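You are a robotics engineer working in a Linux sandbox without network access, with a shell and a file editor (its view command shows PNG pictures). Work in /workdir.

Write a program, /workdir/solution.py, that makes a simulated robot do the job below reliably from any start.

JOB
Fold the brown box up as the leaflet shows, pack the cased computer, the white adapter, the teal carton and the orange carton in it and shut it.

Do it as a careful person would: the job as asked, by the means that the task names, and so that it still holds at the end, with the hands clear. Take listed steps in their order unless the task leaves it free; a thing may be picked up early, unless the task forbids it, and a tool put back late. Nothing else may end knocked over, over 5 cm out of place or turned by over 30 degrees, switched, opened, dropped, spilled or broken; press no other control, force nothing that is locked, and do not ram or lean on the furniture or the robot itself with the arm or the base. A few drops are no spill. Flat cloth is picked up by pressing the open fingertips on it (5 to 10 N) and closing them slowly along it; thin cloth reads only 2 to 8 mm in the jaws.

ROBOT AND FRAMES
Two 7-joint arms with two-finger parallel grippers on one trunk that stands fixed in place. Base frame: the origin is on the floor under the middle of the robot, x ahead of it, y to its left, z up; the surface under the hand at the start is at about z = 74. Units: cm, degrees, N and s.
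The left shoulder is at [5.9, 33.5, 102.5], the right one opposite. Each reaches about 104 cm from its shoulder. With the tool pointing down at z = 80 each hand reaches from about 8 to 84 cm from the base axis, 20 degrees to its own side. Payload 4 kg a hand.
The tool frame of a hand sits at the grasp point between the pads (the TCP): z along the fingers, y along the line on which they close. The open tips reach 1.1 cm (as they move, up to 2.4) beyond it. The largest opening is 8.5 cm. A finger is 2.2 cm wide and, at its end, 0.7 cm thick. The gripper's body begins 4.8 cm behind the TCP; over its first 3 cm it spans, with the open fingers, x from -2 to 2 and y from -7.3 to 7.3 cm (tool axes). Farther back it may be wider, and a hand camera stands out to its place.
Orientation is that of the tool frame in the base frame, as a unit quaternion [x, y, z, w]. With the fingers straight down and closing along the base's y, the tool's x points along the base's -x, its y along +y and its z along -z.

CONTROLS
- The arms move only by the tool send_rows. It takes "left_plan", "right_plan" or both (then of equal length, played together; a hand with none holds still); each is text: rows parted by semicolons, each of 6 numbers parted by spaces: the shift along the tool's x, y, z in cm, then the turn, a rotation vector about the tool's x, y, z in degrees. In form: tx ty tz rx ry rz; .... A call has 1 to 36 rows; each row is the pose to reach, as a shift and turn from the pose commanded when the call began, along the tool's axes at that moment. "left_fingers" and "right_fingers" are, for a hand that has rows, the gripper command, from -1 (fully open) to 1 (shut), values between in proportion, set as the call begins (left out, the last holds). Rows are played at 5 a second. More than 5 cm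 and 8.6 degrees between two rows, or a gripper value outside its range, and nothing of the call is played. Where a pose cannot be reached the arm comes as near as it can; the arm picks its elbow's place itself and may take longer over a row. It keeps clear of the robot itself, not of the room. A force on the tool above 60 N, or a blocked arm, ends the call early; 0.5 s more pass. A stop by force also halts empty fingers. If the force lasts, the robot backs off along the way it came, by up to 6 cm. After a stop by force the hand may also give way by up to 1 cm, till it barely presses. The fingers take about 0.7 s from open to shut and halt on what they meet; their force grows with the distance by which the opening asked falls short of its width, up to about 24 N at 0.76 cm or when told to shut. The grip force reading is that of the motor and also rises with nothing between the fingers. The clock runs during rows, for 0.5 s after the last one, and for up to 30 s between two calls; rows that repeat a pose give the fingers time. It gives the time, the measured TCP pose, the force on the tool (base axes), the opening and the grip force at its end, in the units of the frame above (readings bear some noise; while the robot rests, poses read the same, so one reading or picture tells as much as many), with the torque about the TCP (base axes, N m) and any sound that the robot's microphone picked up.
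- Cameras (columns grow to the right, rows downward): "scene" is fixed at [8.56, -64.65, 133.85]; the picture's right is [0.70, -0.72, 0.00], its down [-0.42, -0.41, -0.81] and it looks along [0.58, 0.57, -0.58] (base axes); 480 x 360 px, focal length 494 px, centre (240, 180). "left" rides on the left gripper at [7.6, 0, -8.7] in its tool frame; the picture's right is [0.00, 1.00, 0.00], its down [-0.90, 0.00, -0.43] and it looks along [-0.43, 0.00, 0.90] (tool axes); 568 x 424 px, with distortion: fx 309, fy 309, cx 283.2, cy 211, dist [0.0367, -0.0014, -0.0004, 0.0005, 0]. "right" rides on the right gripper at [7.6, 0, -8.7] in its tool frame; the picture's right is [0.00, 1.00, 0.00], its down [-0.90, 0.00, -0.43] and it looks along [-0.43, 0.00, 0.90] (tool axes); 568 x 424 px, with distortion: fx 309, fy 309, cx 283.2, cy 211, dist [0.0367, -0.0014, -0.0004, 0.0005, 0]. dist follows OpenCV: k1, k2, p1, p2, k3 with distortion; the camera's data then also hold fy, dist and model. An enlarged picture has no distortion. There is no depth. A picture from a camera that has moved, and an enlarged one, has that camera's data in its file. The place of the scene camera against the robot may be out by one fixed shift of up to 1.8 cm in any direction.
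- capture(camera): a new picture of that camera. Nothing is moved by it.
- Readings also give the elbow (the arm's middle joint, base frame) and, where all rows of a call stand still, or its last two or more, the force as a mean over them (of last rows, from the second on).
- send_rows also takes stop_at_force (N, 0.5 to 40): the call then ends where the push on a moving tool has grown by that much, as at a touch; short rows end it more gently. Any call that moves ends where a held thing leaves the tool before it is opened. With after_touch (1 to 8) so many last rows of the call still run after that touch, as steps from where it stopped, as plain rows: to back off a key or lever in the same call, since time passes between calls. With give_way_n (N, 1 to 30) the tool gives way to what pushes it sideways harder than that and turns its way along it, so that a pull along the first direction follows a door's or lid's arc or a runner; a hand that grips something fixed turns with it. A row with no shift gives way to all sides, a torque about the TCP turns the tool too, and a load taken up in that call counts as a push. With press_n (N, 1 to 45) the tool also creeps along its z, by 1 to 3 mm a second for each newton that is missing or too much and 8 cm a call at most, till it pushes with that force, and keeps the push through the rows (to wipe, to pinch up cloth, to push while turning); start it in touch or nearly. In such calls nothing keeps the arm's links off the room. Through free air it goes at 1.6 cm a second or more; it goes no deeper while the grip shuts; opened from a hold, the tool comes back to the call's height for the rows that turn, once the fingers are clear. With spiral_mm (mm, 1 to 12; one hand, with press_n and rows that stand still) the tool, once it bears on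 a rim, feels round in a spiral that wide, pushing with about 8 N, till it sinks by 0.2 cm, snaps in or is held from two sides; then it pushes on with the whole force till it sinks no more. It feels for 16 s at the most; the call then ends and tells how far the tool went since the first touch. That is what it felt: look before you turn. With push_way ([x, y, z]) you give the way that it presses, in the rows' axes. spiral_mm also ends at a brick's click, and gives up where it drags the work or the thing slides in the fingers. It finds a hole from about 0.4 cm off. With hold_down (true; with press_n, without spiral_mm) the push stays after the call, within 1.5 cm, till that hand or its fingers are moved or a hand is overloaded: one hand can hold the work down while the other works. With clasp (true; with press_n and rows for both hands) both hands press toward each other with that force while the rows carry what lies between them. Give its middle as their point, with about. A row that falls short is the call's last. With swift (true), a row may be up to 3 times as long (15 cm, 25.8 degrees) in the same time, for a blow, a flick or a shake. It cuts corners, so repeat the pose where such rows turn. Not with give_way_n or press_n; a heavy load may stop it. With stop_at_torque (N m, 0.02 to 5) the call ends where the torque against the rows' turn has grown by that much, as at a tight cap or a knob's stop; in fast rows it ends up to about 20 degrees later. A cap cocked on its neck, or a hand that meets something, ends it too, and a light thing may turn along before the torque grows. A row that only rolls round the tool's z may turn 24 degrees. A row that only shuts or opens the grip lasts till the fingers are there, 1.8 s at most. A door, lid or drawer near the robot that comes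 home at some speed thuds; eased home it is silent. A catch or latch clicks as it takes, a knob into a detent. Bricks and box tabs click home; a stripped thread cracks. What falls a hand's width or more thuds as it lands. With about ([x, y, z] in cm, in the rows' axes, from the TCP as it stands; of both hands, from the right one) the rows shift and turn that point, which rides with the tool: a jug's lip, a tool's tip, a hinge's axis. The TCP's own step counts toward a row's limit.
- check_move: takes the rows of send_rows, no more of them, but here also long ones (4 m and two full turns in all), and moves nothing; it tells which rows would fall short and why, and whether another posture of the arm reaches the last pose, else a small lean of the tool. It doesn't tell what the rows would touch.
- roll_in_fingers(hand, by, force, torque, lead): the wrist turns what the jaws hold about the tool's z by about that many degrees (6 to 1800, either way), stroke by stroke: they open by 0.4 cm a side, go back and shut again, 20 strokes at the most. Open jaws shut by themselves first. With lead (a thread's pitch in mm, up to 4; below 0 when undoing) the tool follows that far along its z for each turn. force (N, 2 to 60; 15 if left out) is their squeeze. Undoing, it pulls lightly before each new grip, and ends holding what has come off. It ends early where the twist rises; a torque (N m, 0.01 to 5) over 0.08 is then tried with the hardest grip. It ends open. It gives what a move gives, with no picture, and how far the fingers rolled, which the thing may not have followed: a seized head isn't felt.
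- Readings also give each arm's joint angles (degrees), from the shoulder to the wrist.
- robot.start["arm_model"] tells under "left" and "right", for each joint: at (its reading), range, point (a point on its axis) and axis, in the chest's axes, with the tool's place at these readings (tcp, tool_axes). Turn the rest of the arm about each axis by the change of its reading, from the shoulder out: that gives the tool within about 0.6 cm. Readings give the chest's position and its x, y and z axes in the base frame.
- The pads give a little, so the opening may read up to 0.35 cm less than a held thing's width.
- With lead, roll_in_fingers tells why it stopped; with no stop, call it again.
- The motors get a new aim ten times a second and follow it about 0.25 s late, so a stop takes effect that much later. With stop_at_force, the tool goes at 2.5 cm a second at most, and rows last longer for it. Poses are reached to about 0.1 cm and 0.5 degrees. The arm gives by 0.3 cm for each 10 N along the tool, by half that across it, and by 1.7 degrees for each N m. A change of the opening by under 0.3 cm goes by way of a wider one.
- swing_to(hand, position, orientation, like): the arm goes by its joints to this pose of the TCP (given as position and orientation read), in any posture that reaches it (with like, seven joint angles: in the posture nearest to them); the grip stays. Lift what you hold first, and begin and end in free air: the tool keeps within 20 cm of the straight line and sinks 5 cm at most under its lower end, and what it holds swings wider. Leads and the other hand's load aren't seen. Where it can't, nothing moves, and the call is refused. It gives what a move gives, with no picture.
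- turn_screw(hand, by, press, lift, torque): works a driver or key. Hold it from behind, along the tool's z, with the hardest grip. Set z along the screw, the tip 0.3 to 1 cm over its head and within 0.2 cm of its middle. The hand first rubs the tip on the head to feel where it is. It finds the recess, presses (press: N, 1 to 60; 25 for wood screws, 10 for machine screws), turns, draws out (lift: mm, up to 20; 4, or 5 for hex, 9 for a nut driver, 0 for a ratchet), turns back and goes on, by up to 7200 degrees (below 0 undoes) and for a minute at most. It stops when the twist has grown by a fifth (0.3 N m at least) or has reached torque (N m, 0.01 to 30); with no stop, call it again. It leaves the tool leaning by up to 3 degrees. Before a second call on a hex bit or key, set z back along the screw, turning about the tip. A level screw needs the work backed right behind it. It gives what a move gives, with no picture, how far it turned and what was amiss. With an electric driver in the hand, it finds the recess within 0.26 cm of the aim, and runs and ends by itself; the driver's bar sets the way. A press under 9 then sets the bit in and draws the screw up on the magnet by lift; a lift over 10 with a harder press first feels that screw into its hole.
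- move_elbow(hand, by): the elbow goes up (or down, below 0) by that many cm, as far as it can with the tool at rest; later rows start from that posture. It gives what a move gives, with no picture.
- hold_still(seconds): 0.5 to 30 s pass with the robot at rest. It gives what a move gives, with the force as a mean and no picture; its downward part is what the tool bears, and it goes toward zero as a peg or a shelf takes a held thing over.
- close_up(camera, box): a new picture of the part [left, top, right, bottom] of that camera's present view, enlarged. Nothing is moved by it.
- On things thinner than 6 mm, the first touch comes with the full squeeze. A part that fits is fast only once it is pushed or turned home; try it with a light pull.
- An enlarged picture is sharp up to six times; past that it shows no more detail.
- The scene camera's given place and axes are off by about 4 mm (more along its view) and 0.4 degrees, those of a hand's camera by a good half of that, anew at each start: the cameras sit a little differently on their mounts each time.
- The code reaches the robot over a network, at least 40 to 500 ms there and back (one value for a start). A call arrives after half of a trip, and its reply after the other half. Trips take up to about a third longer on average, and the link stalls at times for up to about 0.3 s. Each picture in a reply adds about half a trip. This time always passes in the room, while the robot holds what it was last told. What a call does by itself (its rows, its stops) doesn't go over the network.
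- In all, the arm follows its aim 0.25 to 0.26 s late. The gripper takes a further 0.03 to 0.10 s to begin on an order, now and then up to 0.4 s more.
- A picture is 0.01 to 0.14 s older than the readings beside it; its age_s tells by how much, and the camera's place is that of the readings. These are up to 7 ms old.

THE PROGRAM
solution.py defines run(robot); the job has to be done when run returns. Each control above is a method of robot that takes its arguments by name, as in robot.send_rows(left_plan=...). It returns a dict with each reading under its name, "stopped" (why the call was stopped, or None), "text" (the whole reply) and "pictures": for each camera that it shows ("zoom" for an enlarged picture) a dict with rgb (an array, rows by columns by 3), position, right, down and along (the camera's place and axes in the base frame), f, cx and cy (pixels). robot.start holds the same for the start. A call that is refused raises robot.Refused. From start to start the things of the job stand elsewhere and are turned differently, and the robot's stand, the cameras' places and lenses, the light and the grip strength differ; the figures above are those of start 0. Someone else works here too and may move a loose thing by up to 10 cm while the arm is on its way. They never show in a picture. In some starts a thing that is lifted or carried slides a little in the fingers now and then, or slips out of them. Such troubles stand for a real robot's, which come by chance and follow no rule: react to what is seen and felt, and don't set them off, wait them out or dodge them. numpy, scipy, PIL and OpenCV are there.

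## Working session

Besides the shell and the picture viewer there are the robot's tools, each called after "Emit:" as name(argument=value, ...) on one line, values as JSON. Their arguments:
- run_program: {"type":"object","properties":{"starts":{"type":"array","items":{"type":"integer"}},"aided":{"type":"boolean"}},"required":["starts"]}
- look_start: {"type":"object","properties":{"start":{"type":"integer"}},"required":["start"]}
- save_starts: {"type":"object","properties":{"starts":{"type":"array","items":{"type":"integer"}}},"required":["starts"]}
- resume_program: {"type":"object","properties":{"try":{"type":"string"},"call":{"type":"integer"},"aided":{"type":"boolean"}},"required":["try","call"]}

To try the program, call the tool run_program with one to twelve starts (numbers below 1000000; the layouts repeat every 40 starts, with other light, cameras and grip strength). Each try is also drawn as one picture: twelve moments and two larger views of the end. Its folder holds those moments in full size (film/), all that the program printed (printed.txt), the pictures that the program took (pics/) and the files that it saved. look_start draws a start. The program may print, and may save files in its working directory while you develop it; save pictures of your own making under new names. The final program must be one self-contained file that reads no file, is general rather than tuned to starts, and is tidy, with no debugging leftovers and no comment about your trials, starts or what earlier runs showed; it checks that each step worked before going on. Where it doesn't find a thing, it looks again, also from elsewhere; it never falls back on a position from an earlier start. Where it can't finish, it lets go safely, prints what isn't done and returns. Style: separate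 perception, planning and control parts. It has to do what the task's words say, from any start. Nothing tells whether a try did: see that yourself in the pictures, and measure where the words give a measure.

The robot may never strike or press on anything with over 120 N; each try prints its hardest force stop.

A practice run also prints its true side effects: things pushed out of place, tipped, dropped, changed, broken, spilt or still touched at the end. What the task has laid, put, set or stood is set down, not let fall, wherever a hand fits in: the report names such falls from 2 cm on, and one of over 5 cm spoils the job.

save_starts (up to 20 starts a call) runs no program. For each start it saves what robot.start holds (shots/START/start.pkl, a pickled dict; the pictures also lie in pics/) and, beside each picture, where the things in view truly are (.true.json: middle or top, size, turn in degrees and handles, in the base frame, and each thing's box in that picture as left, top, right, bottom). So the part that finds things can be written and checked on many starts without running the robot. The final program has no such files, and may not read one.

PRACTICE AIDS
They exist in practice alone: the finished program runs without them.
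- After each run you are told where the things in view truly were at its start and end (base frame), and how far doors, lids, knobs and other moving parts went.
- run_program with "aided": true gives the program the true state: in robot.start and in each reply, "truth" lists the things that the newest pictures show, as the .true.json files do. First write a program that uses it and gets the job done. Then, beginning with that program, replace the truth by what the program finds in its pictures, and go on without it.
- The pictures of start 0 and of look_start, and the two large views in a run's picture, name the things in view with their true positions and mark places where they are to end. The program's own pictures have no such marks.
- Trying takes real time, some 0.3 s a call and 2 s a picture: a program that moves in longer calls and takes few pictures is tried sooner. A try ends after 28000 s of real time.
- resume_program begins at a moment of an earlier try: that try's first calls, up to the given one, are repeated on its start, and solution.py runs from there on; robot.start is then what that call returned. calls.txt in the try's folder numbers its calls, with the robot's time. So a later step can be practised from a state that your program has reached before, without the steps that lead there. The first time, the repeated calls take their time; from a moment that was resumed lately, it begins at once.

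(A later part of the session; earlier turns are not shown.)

View /workdir/dev/m0.png

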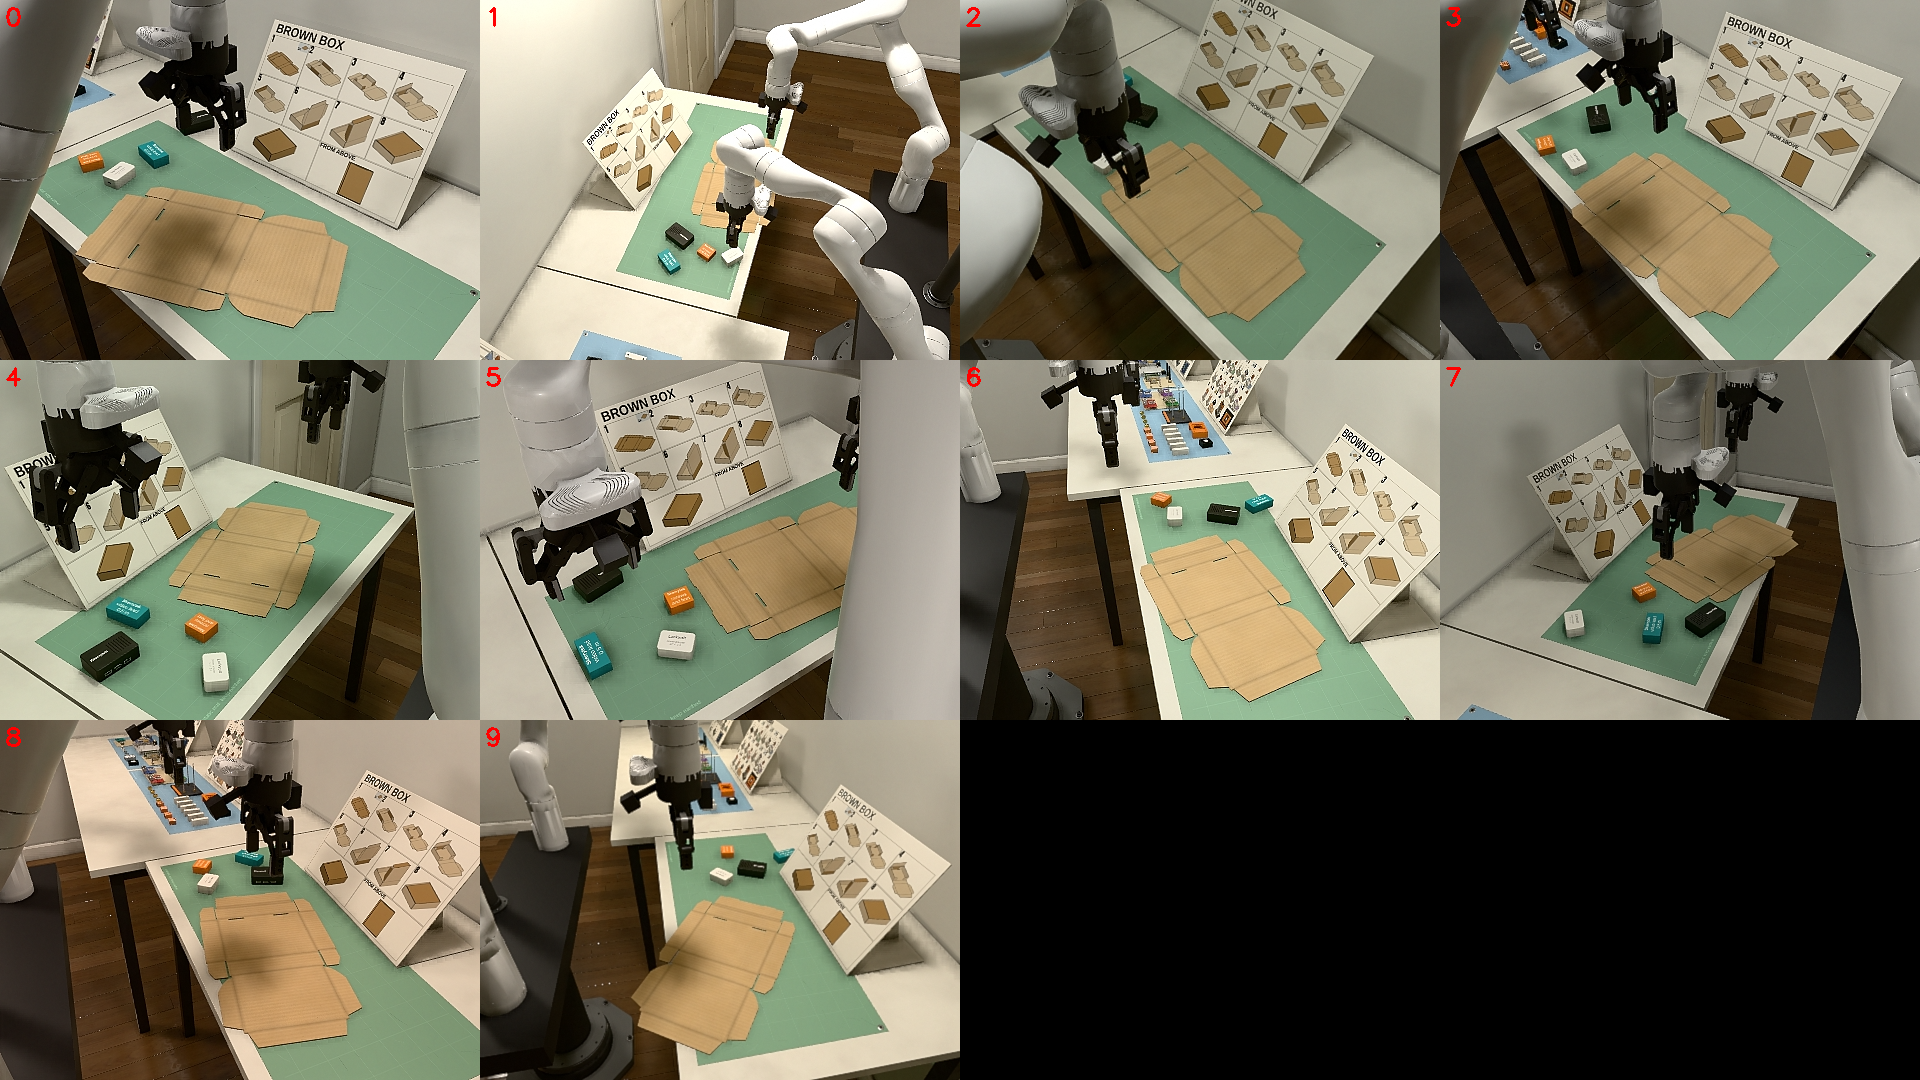

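```bash
cd /workdir; ls -R runs/003_start0; cat runs/003_start0/calls.txt; python3 -c "
from PIL import Image
import glob
for f in sorted(glob.glob('runs/003_start0/pics/*.png')): print(f, Image.open(f).size)"
```

```text
runs/003_start0:
calls.txt
film
film.png
pics
printed.txt
solution.py

runs/003_start0/film:
00_0s.png
01_0s.png
02_0s.png
03_0s.png
04_0s.png
05_0s.png
06_5s.png
07_5s.png
08_5s.png
09_5s.png
10_5s.png
11_5s.png

runs/003_start0/pics:
000_left.json
000_left.png
000_right.json
000_right.png
000_scene.json
000_scene.png
001_zoom.json
001_zoom.png
002_zoom.json
002_zoom.png
003_zoom.json
003_zoom.png
004_zoom.json
004_zoom.png
005_zoom.json
005_zoom.png
006_zoom.json
006_zoom.png
007_zoom.json
007_zoom.png
008_zoom.json
008_zoom.png
009_zoom.json
009_zoom.png
010_zoom.json
010_zoom.png
1 0.2 s close_up
2 0.6 s close_up
3 1.1 s close_up
4 1.6 s close_up
5 2.0 s close_up
6 2.5 s close_up
7 2.9 s close_up
8 3.4 s close_up
9 3.9 s close_up
10 4.3 s close_up
runs/003_start0/pics/000_left.png (568, 424)
runs/003_start0/pics/000_right.png (568, 424)
runs/003_start0/pics/000_scene.png (480, 360)
runs/003_start0/pics/001_zoom.png (480, 360)
runs/003_start0/pics/002_zoom.png (480, 360)
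runs/003_start0/pics/003_zoom.png (480, 360)
runs/003_start0/pics/004_zoom.png (480, 360)
runs/003_start0/pics/005_zoom.png (480, 360)
runs/003_start0/pics/006_zoom.png (480, 360)
runs/003_start0/pics/007_zoom.png (568, 421)
runs/003_start0/pics/008_zoom.png (568, 421)
runs/003_start0/pics/009_zoom.png (568, 421)
runs/003_start0/pics/010_zoom.png (568, 421)
```

```bash
cd /workdir; cat > dev/mont.py <<'E'
import sys, numpy as np, cv2
from PIL import Image
def mont(files,out,cols=2,scale=1.0):
    ims=[np.array(Image.open(f).convert('RGB')) for f in files]
    h=max(i.shape[0] for i in ims); w=max(i.shape[1] for i in ims)
    rows=(len(ims)+cols-1)//cols
    M=np.zeros((rows*h,cols*w,3),np.uint8)
    for k,i in enumerate(ims):
        i=i.copy(); cv2.putText(i,files[k].split('/')[-1][:-4],(3,14),0,0.5,(255,0,0),1)
        M[k//cols*h:k//cols*h+i.shape[0],k%cols*w:k%cols*w+i.shape[1]]=i
    if scale!=1: M=cv2.resize(M,None,fx=scale,fy=scale,interpolation=cv2.INTER_AREA if scale<1 else cv2.INTER_CUBIC)
    Image.fromarray(M).save(out)
if __name__=='__main__':
    mont(sys.argv[4:],sys.argv[1],int(sys.argv[2]),float(sys.argv[3]))
E
P=runs/003_start0/pics; python3 dev/mont.py dev/a.png 2 1.5 $P/00[2-5]_zoom.png; python3 dev/mont.py dev/b.png 2 1.3 $P/00[7-9]_zoom.png $P/010_zoom.png
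```

```text
(no output)
```

View /workdir/dev/a.png

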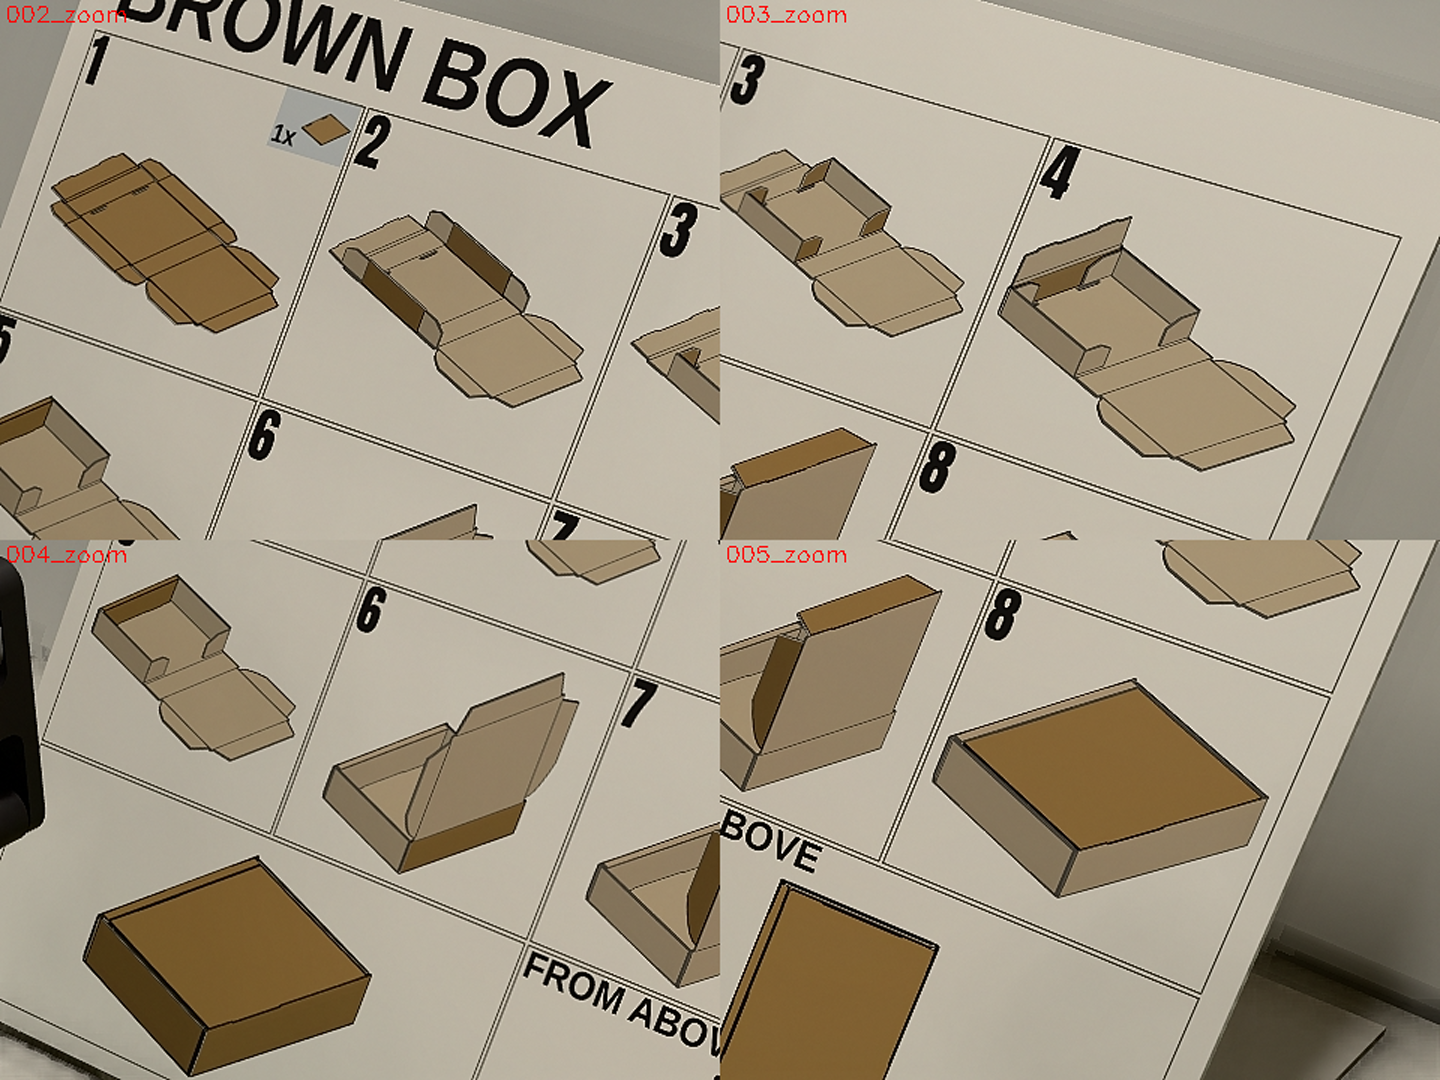

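View /workdir/dev/b.png

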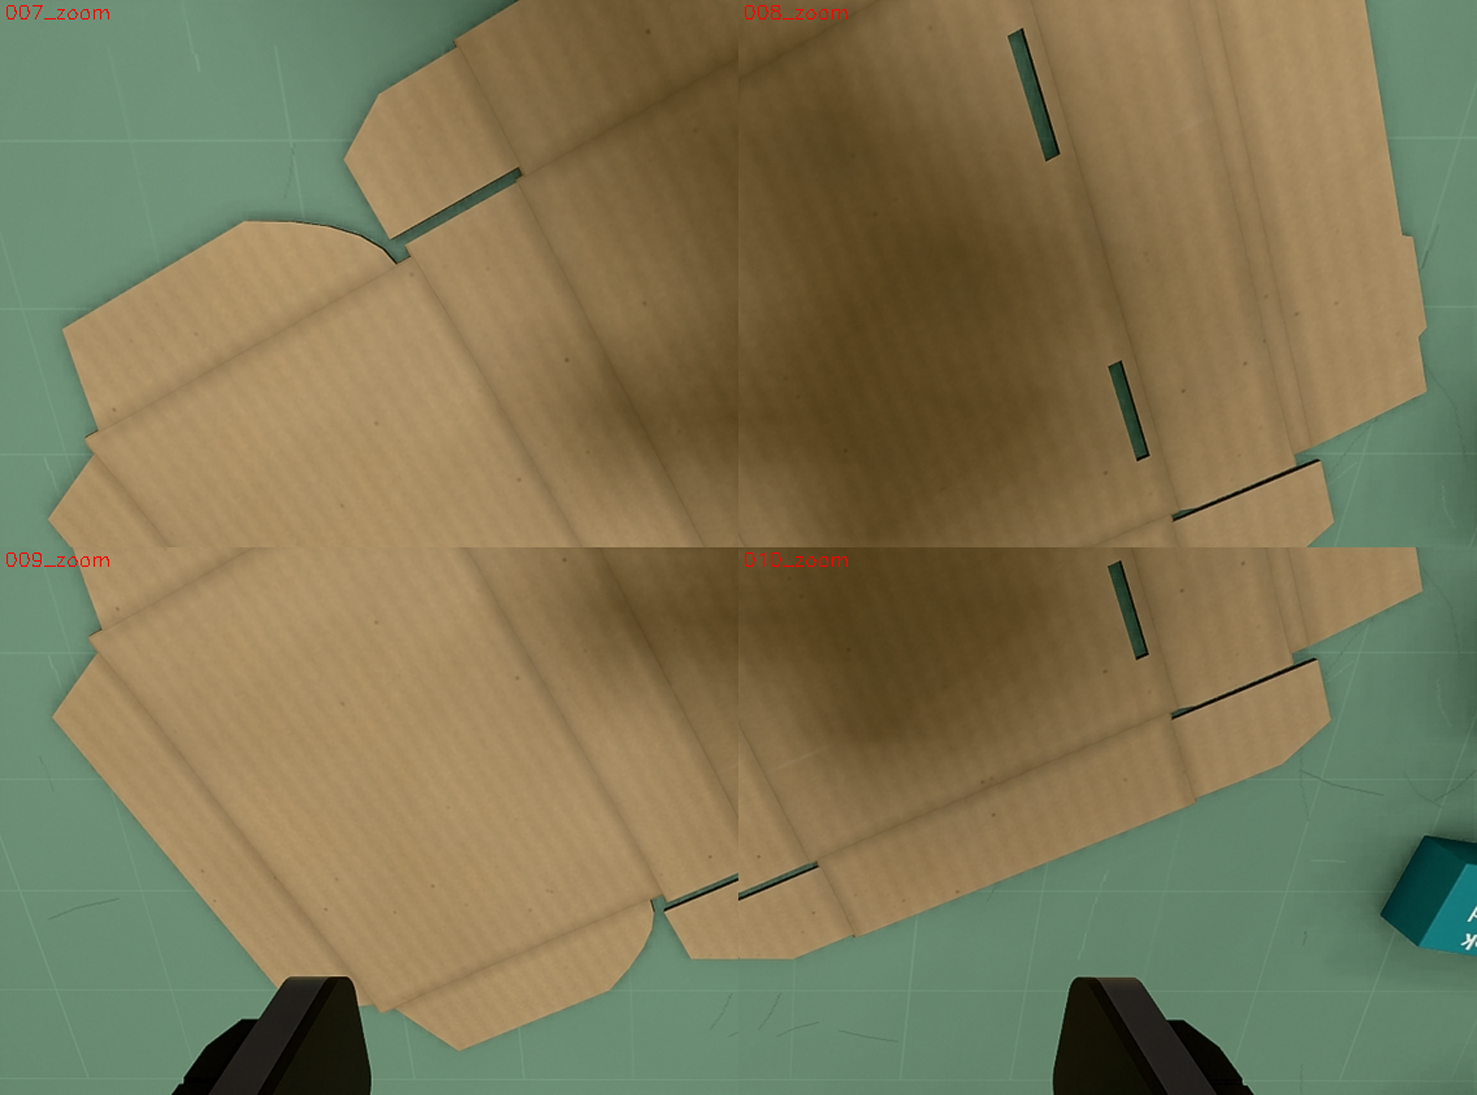

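```bash
cd /workdir; pip list 2>/dev/null | head -40; cat runs/003_start0/pics/007_zoom.json; echo; python3 - <<'E'
import pickle, json, numpy as np, cv2
from collections import defaultdict
D=defaultdict(list)
for i in range(40):
    T={}
    for c in ['scene','right','left']:
        for t in json.load(open(f'shots/{i}/pics/000_{c}.true.json'))['things']: T[t['name']]=t
    b=T['brown box']; a=np.radians(b['yaw']); R=np.array([[np.cos(a),-np.sin(a),0],[np.sin(a),np.cos(a),0],[0,0,1]]); o=np.array(b['centre']); o[2]=0
    for n,t in T.items():
        if n.startswith('brown'):
            for k in ['centre','pivot','top']:
                if k in t: D[n,k].append(R.T@(np.array(t[k])-o))
            if 'handles' in t: D[n,'h'].append(R.T@(np.array(t['handles'][0])-o))
            if 'axis' in t: D[n,'axis'].append(R.T@(np.array(t['axis'])))
            if 'now' in t: D[n,'now'].append([t['now']]+t['shut_open'])
for k in sorted(D): print(k,len(D[k]),np.round(np.mean(D[k],0),2),np.round(np.std(D[k],0),2))
for i in range(0,40,4):
    s=pickle.load(open(f'shots/{i}/start.pkl','rb'))
    print(i,s['left_position'],s['right_position'],s['chest position'],s['left_joint angles'],s['right_joint angles'],s['pictures']['scene']['position'],s['pictures']['scene']['f'],s['pictures']['left']['f'],s['pictures']['left']['rgb'].shape, s['pictures']['left'].get('dist'))
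E
```

```text
{"position": [44.06, -16.7, 106.52], "right": [0.0002, 1.0, 0.0004], "down": [0.9028, -0.0004, 0.4302], "along": [0.4302, 0.0003, -0.9028], "f": 707.5, "cx": 526.7, "cy": 474.9, "age_s": 0.023}
('brown box', 'centre') 40 [ 0.   0.  74.1] [0. 0. 0.]
('brown box back wall', 'axis') 40 [1. 0. 0.] [0.   0.01 0.  ]
('brown box back wall', 'centre') 40 [-0.    9.47 74.1 ] [0.06 0.04 0.  ]
('brown box back wall', 'now') 40 [ 0. 90.  0.] [0. 0. 0.]
('brown box back wall', 'pivot') 40 [ 0.   7.4 74.1] [0.06 0.04 0.  ]
('brown box front wall', 'axis') 39 [-1. -0.  0.] [0.   0.01 0.  ]
('brown box front wall', 'centre') 39 [ 1.00e-02 -9.49e+00  7.41e+01] [0.06 0.04 0.  ]
('brown box front wall', 'now') 39 [ 0. 90.  0.] [0. 0. 0.]
('brown box front wall', 'pivot') 39 [-0.   -7.41 74.1 ] [0.06 0.03 0.  ]
('brown box inner wall', 'axis') 16 [-1. -0.  0.] [0. 0. 0.]
('brown box inner wall', 'centre') 16 [ 1.000e-02 -1.422e+01  7.410e+01] [0.08 0.03 0.  ]
('brown box inner wall', 'h') 16 [ 1.000e-02 -1.541e+01  7.410e+01] [0.07 0.03 0.  ]
('brown box inner wall', 'now') 16 [ 0. 90.  0.] [0. 0. 0.]
('brown box inner wall', 'pivot') 16 [ 1.00e-02 -1.22e+01  7.41e+01] [0.07 0.03 0.  ]
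('brown box inside', 'top') 40 [ 0.    0.15 74.3 ] [0.04 0.05 0.  ]
('brown box left back ear', 'axis') 28 [1. 0. 0.] [0.   0.01 0.  ]
('brown box left back ear', 'centre') 28 [-11.69   9.4   74.1 ] [0.06 0.07 0.  ]
('brown box left back ear', 'h') 28 [-10.85  11.12  74.1 ] [0.07 0.08 0.  ]
('brown box left back ear', 'now') 28 [ 0. 90.  0.] [0. 0. 0.]
('brown box left back ear', 'pivot') 28 [-11.77   7.06  74.1 ] [0.05 0.07 0.  ]
('brown box left front ear', 'axis') 6 [-1. -0.  0.] [0.   0.01 0.  ]
('brown box left front ear', 'centre') 6 [-11.68  -9.67  74.1 ] [0.06 0.05 0.  ]
('brown box left front ear', 'h') 6 [-10.83 -11.61  74.1 ] [0.07 0.06 0.  ]
('brown box left front ear', 'now') 6 [ 0. 90.  0.] [0. 0. 0.]
('brown box left front ear', 'pivot') 6 [-11.75  -7.1   74.1 ] [0.05 0.1  0.  ]
('brown box left lid wing', 'axis') 13 [-0.  1.  0.] [0.01 0.   0.  ]
('brown box left lid wing', 'centre') 13 [-10.73  18.7   74.1 ] [0.12 0.06 0.  ]
('brown box left lid wing', 'h') 13 [-11.7   19.59  74.1 ] [0.12 0.07 0.  ]
('brown box left lid wing', 'now') 13 [ 0. 90.  0.] [0. 0. 0.]
('brown box left lid wing', 'pivot') 13 [-9.21 18.44 74.1 ] [0.11 0.07 0.  ]
('brown box left side', 'axis') 25 [0. 1. 0.] [0.01 0.   0.  ]
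('brown box left side', 'centre') 25 [-1.172e+01  1.000e-02  7.410e+01] [0.03 0.08 0.  ]
('brown box left side', 'now') 25 [ 0. 90.  0.] [0. 0. 0.]
('brown box left side', 'pivot') 25 [-9.65  0.   74.1 ] [0.05 0.06 0.  ]
('brown box lid', 'axis') 33 [1. 0. 0.] [0.   0.01 0.  ]
('brown box lid', 'centre') 33 [ 0.   18.42 74.1 ] [0.11 0.04 0.  ]
('brown box lid', 'now') 33 [ 0. 90.  0.] [0. 0. 0.]
('brown box lid', 'pivot') 33 [-0.   11.51 74.1 ] [0.07 0.04 0.  ]
('brown box lid flap', 'axis') 13 [1. 0. 0.] [0.   0.01 0.  ]
('brown box lid flap', 'centre') 13 [-3.000e-02  2.694e+01  7.410e+01] [0.15 0.04 0.  ]
('brown box lid flap', 'h') 13 [-2.00e-02  2.78e+01  7.41e+01] [0.14 0.04 0.  ]
('brown box lid flap', 'now') 13 [ 0. 90.  0.] [0. 0. 0.]
('brown box lid flap', 'pivot') 13 [-3.000e-02  2.531e+01  7.410e+01] [0.13 0.03 0.  ]
('brown box right back ear', 'axis') 40 [1. 0. 0.] [0.   0.01 0.  ]
('brown box right back ear', 'centre') 40 [11.68  9.4  74.1 ] [0.07 0.07 0.  ]
('brown box right back ear', 'h') 40 [11.28 11.11 74.1 ] [0.08 0.06 0.  ]
('brown box right back ear', 'now') 40 [ 0. 90.  0.] [0. 0. 0.]
('brown box right back ear', 'pivot') 40 [11.78  7.06 74.1 ] [0.06 0.07 0.  ]
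('brown box right front ear', 'axis') 34 [-1. -0.  0.] [0.   0.01 0.  ]
('brown box right front ear', 'centre') 34 [11.7  -9.65 74.1 ] [0.07 0.07 0.  ]
('brown box right front ear', 'h') 34 [ 11.28 -11.6   74.1 ] [0.06 0.07 0.  ]
('brown box right front ear', 'now') 34 [ 0. 90.  0.] [0. 0. 0.]
('brown box right front ear', 'pivot') 34 [11.78 -7.09 74.1 ] [0.05 0.07 0.  ]
('brown box right lid wing', 'axis') 34 [ 0. -1.  0.] [0.01 0.   0.  ]
('brown box right lid wing', 'centre') 34 [10.73 18.7  74.1 ] [0.11 0.07 0.  ]
('brown box right lid wing', 'h') 34 [11.7  19.58 74.1 ] [0.11 0.08 0.  ]
('brown box right lid wing', 'now') 34 [ 0. 90.  0.] [0. 0. 0.]
('brown box right lid wing', 'pivot') 34 [ 9.2  18.42 74.1 ] [0.1  0.06 0.  ]
('brown box right side', 'axis') 40 [ 0. -1.  0.] [0.01 0.   0.  ]
('brown box right side', 'centre') 40 [ 1.172e+01 -1.000e-02  7.410e+01] [0.05 0.07 0.  ]
('brown box right side', 'now') 40 [ 0. 90.  0.] [0. 0. 0.]
('brown box right side', 'pivot') 40 [ 9.65e+00 -1.00e-02  7.41e+01] [0.04 0.07 0.  ]
('brown box wall top', 'axis') 29 [-1.  0.  0.] [0.   0.01 0.  ]
('brown box wall top', 'centre') 29 [-1.000e-02 -1.188e+01  7.410e+01] [0.07 0.04 0.  ]
('brown box wall top', 'now') 29 [ 0. 90.  0.] [0. 0. 0.]
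('brown box wall top', 'pivot') 29 [-1.000e-02 -1.151e+01  7.410e+01] [0.06 0.04 0.  ]
0 [48.51, 24.51, 100.88] [51.78, -16.52, 97.77] [-0.0, 0.01, 102.49] [-8.2, 21.5, -27.5, 89.6, 10.3, 71.4, 159.1] [-6.0, 33.8, -43.2, 82.5, 23.5, 73.0, 140.7] [  8.56 -64.65 133.85] 494.5 309.0 (424, 568, 3) [ 0.0367 -0.0014 -0.0004  0.0005  0.    ]
4 [49.42, 38.95, 106.79] [44.77, -10.53, 105.08] [-0.01, -0.01, 102.48] [32.0, 24.8, 62.0, 82.6, -21.8, 85.5, -150.6] [9.0, 22.4, -31.3, 81.1, 11.6, 79.7, 139.5] [  6.68  71.73 135.35] 494.5 309.0 (424, 568, 3) [ 0.0367 -0.0014 -0.0004  0.0005  0.    ]
8 [47.89, 25.71, 101.67] [52.03, -15.56, 98.78] [0.01, -0.0, 102.5] [-30.9, 30.8, -64.7, 89.5, 28.2, 77.8, 143.2] [-3.6, 33.4, -41.2, 80.2, 22.0, 74.5, 141.4] [ 25.03 -71.46 131.5 ] 415.5 309.0 (424, 568, 3) [ 0.0367 -0.0014 -0.0004  0.0005  0.    ]
12 [50.08, 21.19, 101.65] [51.5, -17.31, 99.35] [-0.01, -0.02, 102.48] [-16.5, 29.7, -50.7, 83.8, 23.2, 77.3, 144.4] [-7.6, 32.5, -44.4, 81.7, 22.9, 75.0, 141.8] [ 32.19 -74.31 134.81] 394.5 309.0 (424, 568, 3) [ 0.0367 -0.0014 -0.0004  0.0005  0.    ]
16 [48.8, 39.37, 105.22] [37.48, -3.15, 107.06] [-0.02, 0.02, 102.47] [26.7, 21.5, 51.5, 85.9, -16.9, 80.7, -154.4] [40.1, 17.1, -4.5, 81.5, 1.4, 81.3, 135.4] [ 31.83 -69.85 142.38] 425.5 309.0 (424, 568, 3) [ 0.0367 -0.0014 -0.0004  0.0005  0.    ]
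20 [42.26, 34.2, 106.31] [45.41, -7.33, 104.71] [-0.0, -0.0, 102.48] [120.6, -44.7, 72.5, 96.6, 42.6, 97.4, 132.1] [21.9, 23.6, -17.1, 77.5, 6.9, 79.9, 141.1] [ -26.42 -102.38  200.59] 494.5 309.0 (424, 568, 3) [ 0.0367 -0.0014 -0.0004  0.0005  0.    ]
24 [44.65, 30.97, 106.66] [51.68, -16.9, 97.56] [-0.01, 0.01, 102.48] [-48.3, 31.5, -83.4, 89.0, 31.3, 87.3, 144.4] [-6.4, 33.5, -42.9, 83.3, 23.2, 72.2, 141.2] [ 41.35 -70.46 137.99] 460.8 309.0 (424, 568, 3) [ 0.0367 -0.0014 -0.0004  0.0005  0.    ]
28 [49.41, 22.63, 100.81] [47.8, -25.86, 101.9] [0.0, -0.01, 102.47] [-11.1, 25.0, -36.5, 87.1, 15.2, 73.0, 152.7] [-35.3, 38.4, -79.1, 89.3, 37.9, 83.8, 134.2] [ 35.09 -75.95 146.93] 378.4 309.0 (424, 568, 3) [ 0.0367 -0.0014 -0.0004  0.0005  0.    ]
32 [43.28, 15.55, 105.36] [49.07, -23.38, 98.48] [0.0, 0.0, 102.5] [-0.8, 17.8, -35.1, 87.4, 10.3, 78.1, 144.8] [-23.7, 32.3, -57.8, 90.6, 28.2, 72.9, 141.5] [ 26.85 -74.55 144.43] 395.9 309.0 (424, 568, 3) [ 0.0367 -0.0014 -0.0004  0.0005  0.    ]
36 [53.21, 10.99, 100.01] [44.73, -30.89, 104.49] [-0.02, 0.01, 102.48] [8.2, 34.2, -30.3, 72.3, 16.9, 77.8, 142.3] [-48.2, 37.6, -89.3, 92.1, 37.6, 87.9, 137.5] [ 24.91 -85.53 137.82] 443.7 309.0 (424, 568, 3) [ 0.0367 -0.0014 -0.0004  0.0005  0.    ]
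```

View /workdir/runs/003_start0/film.png

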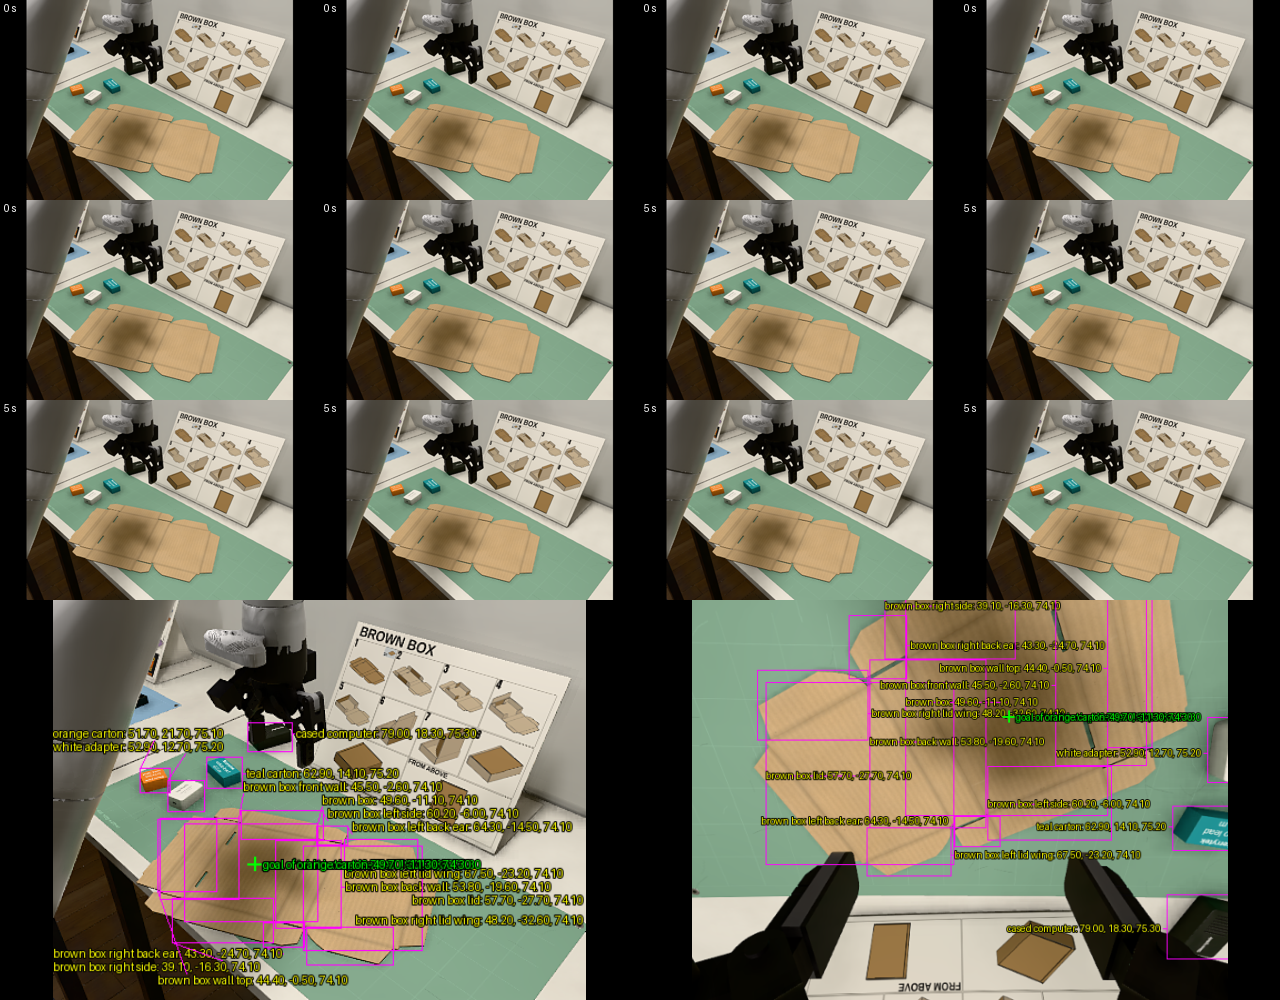

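```bash
cd /workdir; cat > dev/util.py <<'E'
import pickle, json, numpy as np, cv2
from PIL import Image
def loadpic(f):
    d=json.load(open(f[:-4]+'.json')); d['rgb']=np.array(Image.open(f).convert('RGB'))
    for k in ['position','right','down','along']: d[k]=np.array(d[k],float)
    return d
def proj(p,P):
    P=np.asarray(P,float); d=P-p['position']; z=d@p['along']; x=d@p['right']/z; y=d@p['down']/z
    if p.get('dist') is not None:
        k1,k2,p1,p2,k3=p['dist']; r=x*x+y*y; s=1+k1*r+k2*r*r+k3*r**3
        x,y=x*s+2*p1*x*y+p2*(r+2*x*x), y*s+p1*(r+2*y*y)+2*p2*x*y
    return np.stack([p['f']*x+p['cx'],p.get('fy',p['f'])*y+p['cy']],-1),z
def truth(i):
    T={}
    for c in ['scene','right','left']:
        for t in json.load(open(f'/workdir/shots/{i}/pics/000_{c}.true.json'))['things']: T[t['name']]=t
    return T
def start(i): return pickle.load(open(f'/workdir/shots/{i}/start.pkl','rb'))
def ortho(p,o,yaw,xr,yr,z,res):
    a=np.radians(yaw); X,Y=np.meshgrid(np.arange(xr[0],xr[1],1/res),np.arange(yr[1],yr[0],-1/res))
    W=np.stack([o[0]+np.cos(a)*X-np.sin(a)*Y,o[1]+np.sin(a)*X+np.cos(a)*Y,np.full_like(X,z)],-1)
    uv,zz=proj(p,W); uv=uv.astype(np.float32)
    m=(zz>0)&(uv[...,0]>=0)&(uv[...,1]>=0)&(uv[...,0]<p['rgb'].shape[1]-1)&(uv[...,1]<p['rgb'].shape[0]-1)
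    return cv2.remap(p['rgb'],uv[...,0],uv[...,1],cv2.INTER_LINEAR)*m[...,None],m
E
python3 - <<'E'
import sys; sys.path.insert(0,'dev')
from util import *
res=28
M=None
for k in [7,8,9,10]:
    p=loadpic(f'runs/003_start0/pics/{k:03d}_zoom.png')
    im,m=ortho(p,(49.6,-11.1),-154,(-16,16),(-18,30),74.3,res)
    if M is None: M=im.copy()
    else: M[m]=im[m]
M=M.astype(np.uint8).copy()
for x in range(-16,16,2): cv2.line(M,((x+16)*res,0),((x+16)*res,12),(255,255,0),1); cv2.putText(M,str(x),((x+16)*res-6,24),0,0.4,(255,255,0))
for y in range(-18,30,2): cv2.line(M,(0,(30-y)*res),(12,(30-y)*res),(255,255,0),1); cv2.putText(M,str(y),(14,(30-y)*res+4),0,0.4,(255,255,0))
for x in range(-16,16):
  for y in range(-18,30): cv2.circle(M,((x+16)*res,(30-y)*res),1,(0,0,255) if x%5 or y%5 else (255,0,0),-1)
Image.fromarray(M).save('dev/a.png')
E
```

```text
(no output)
```

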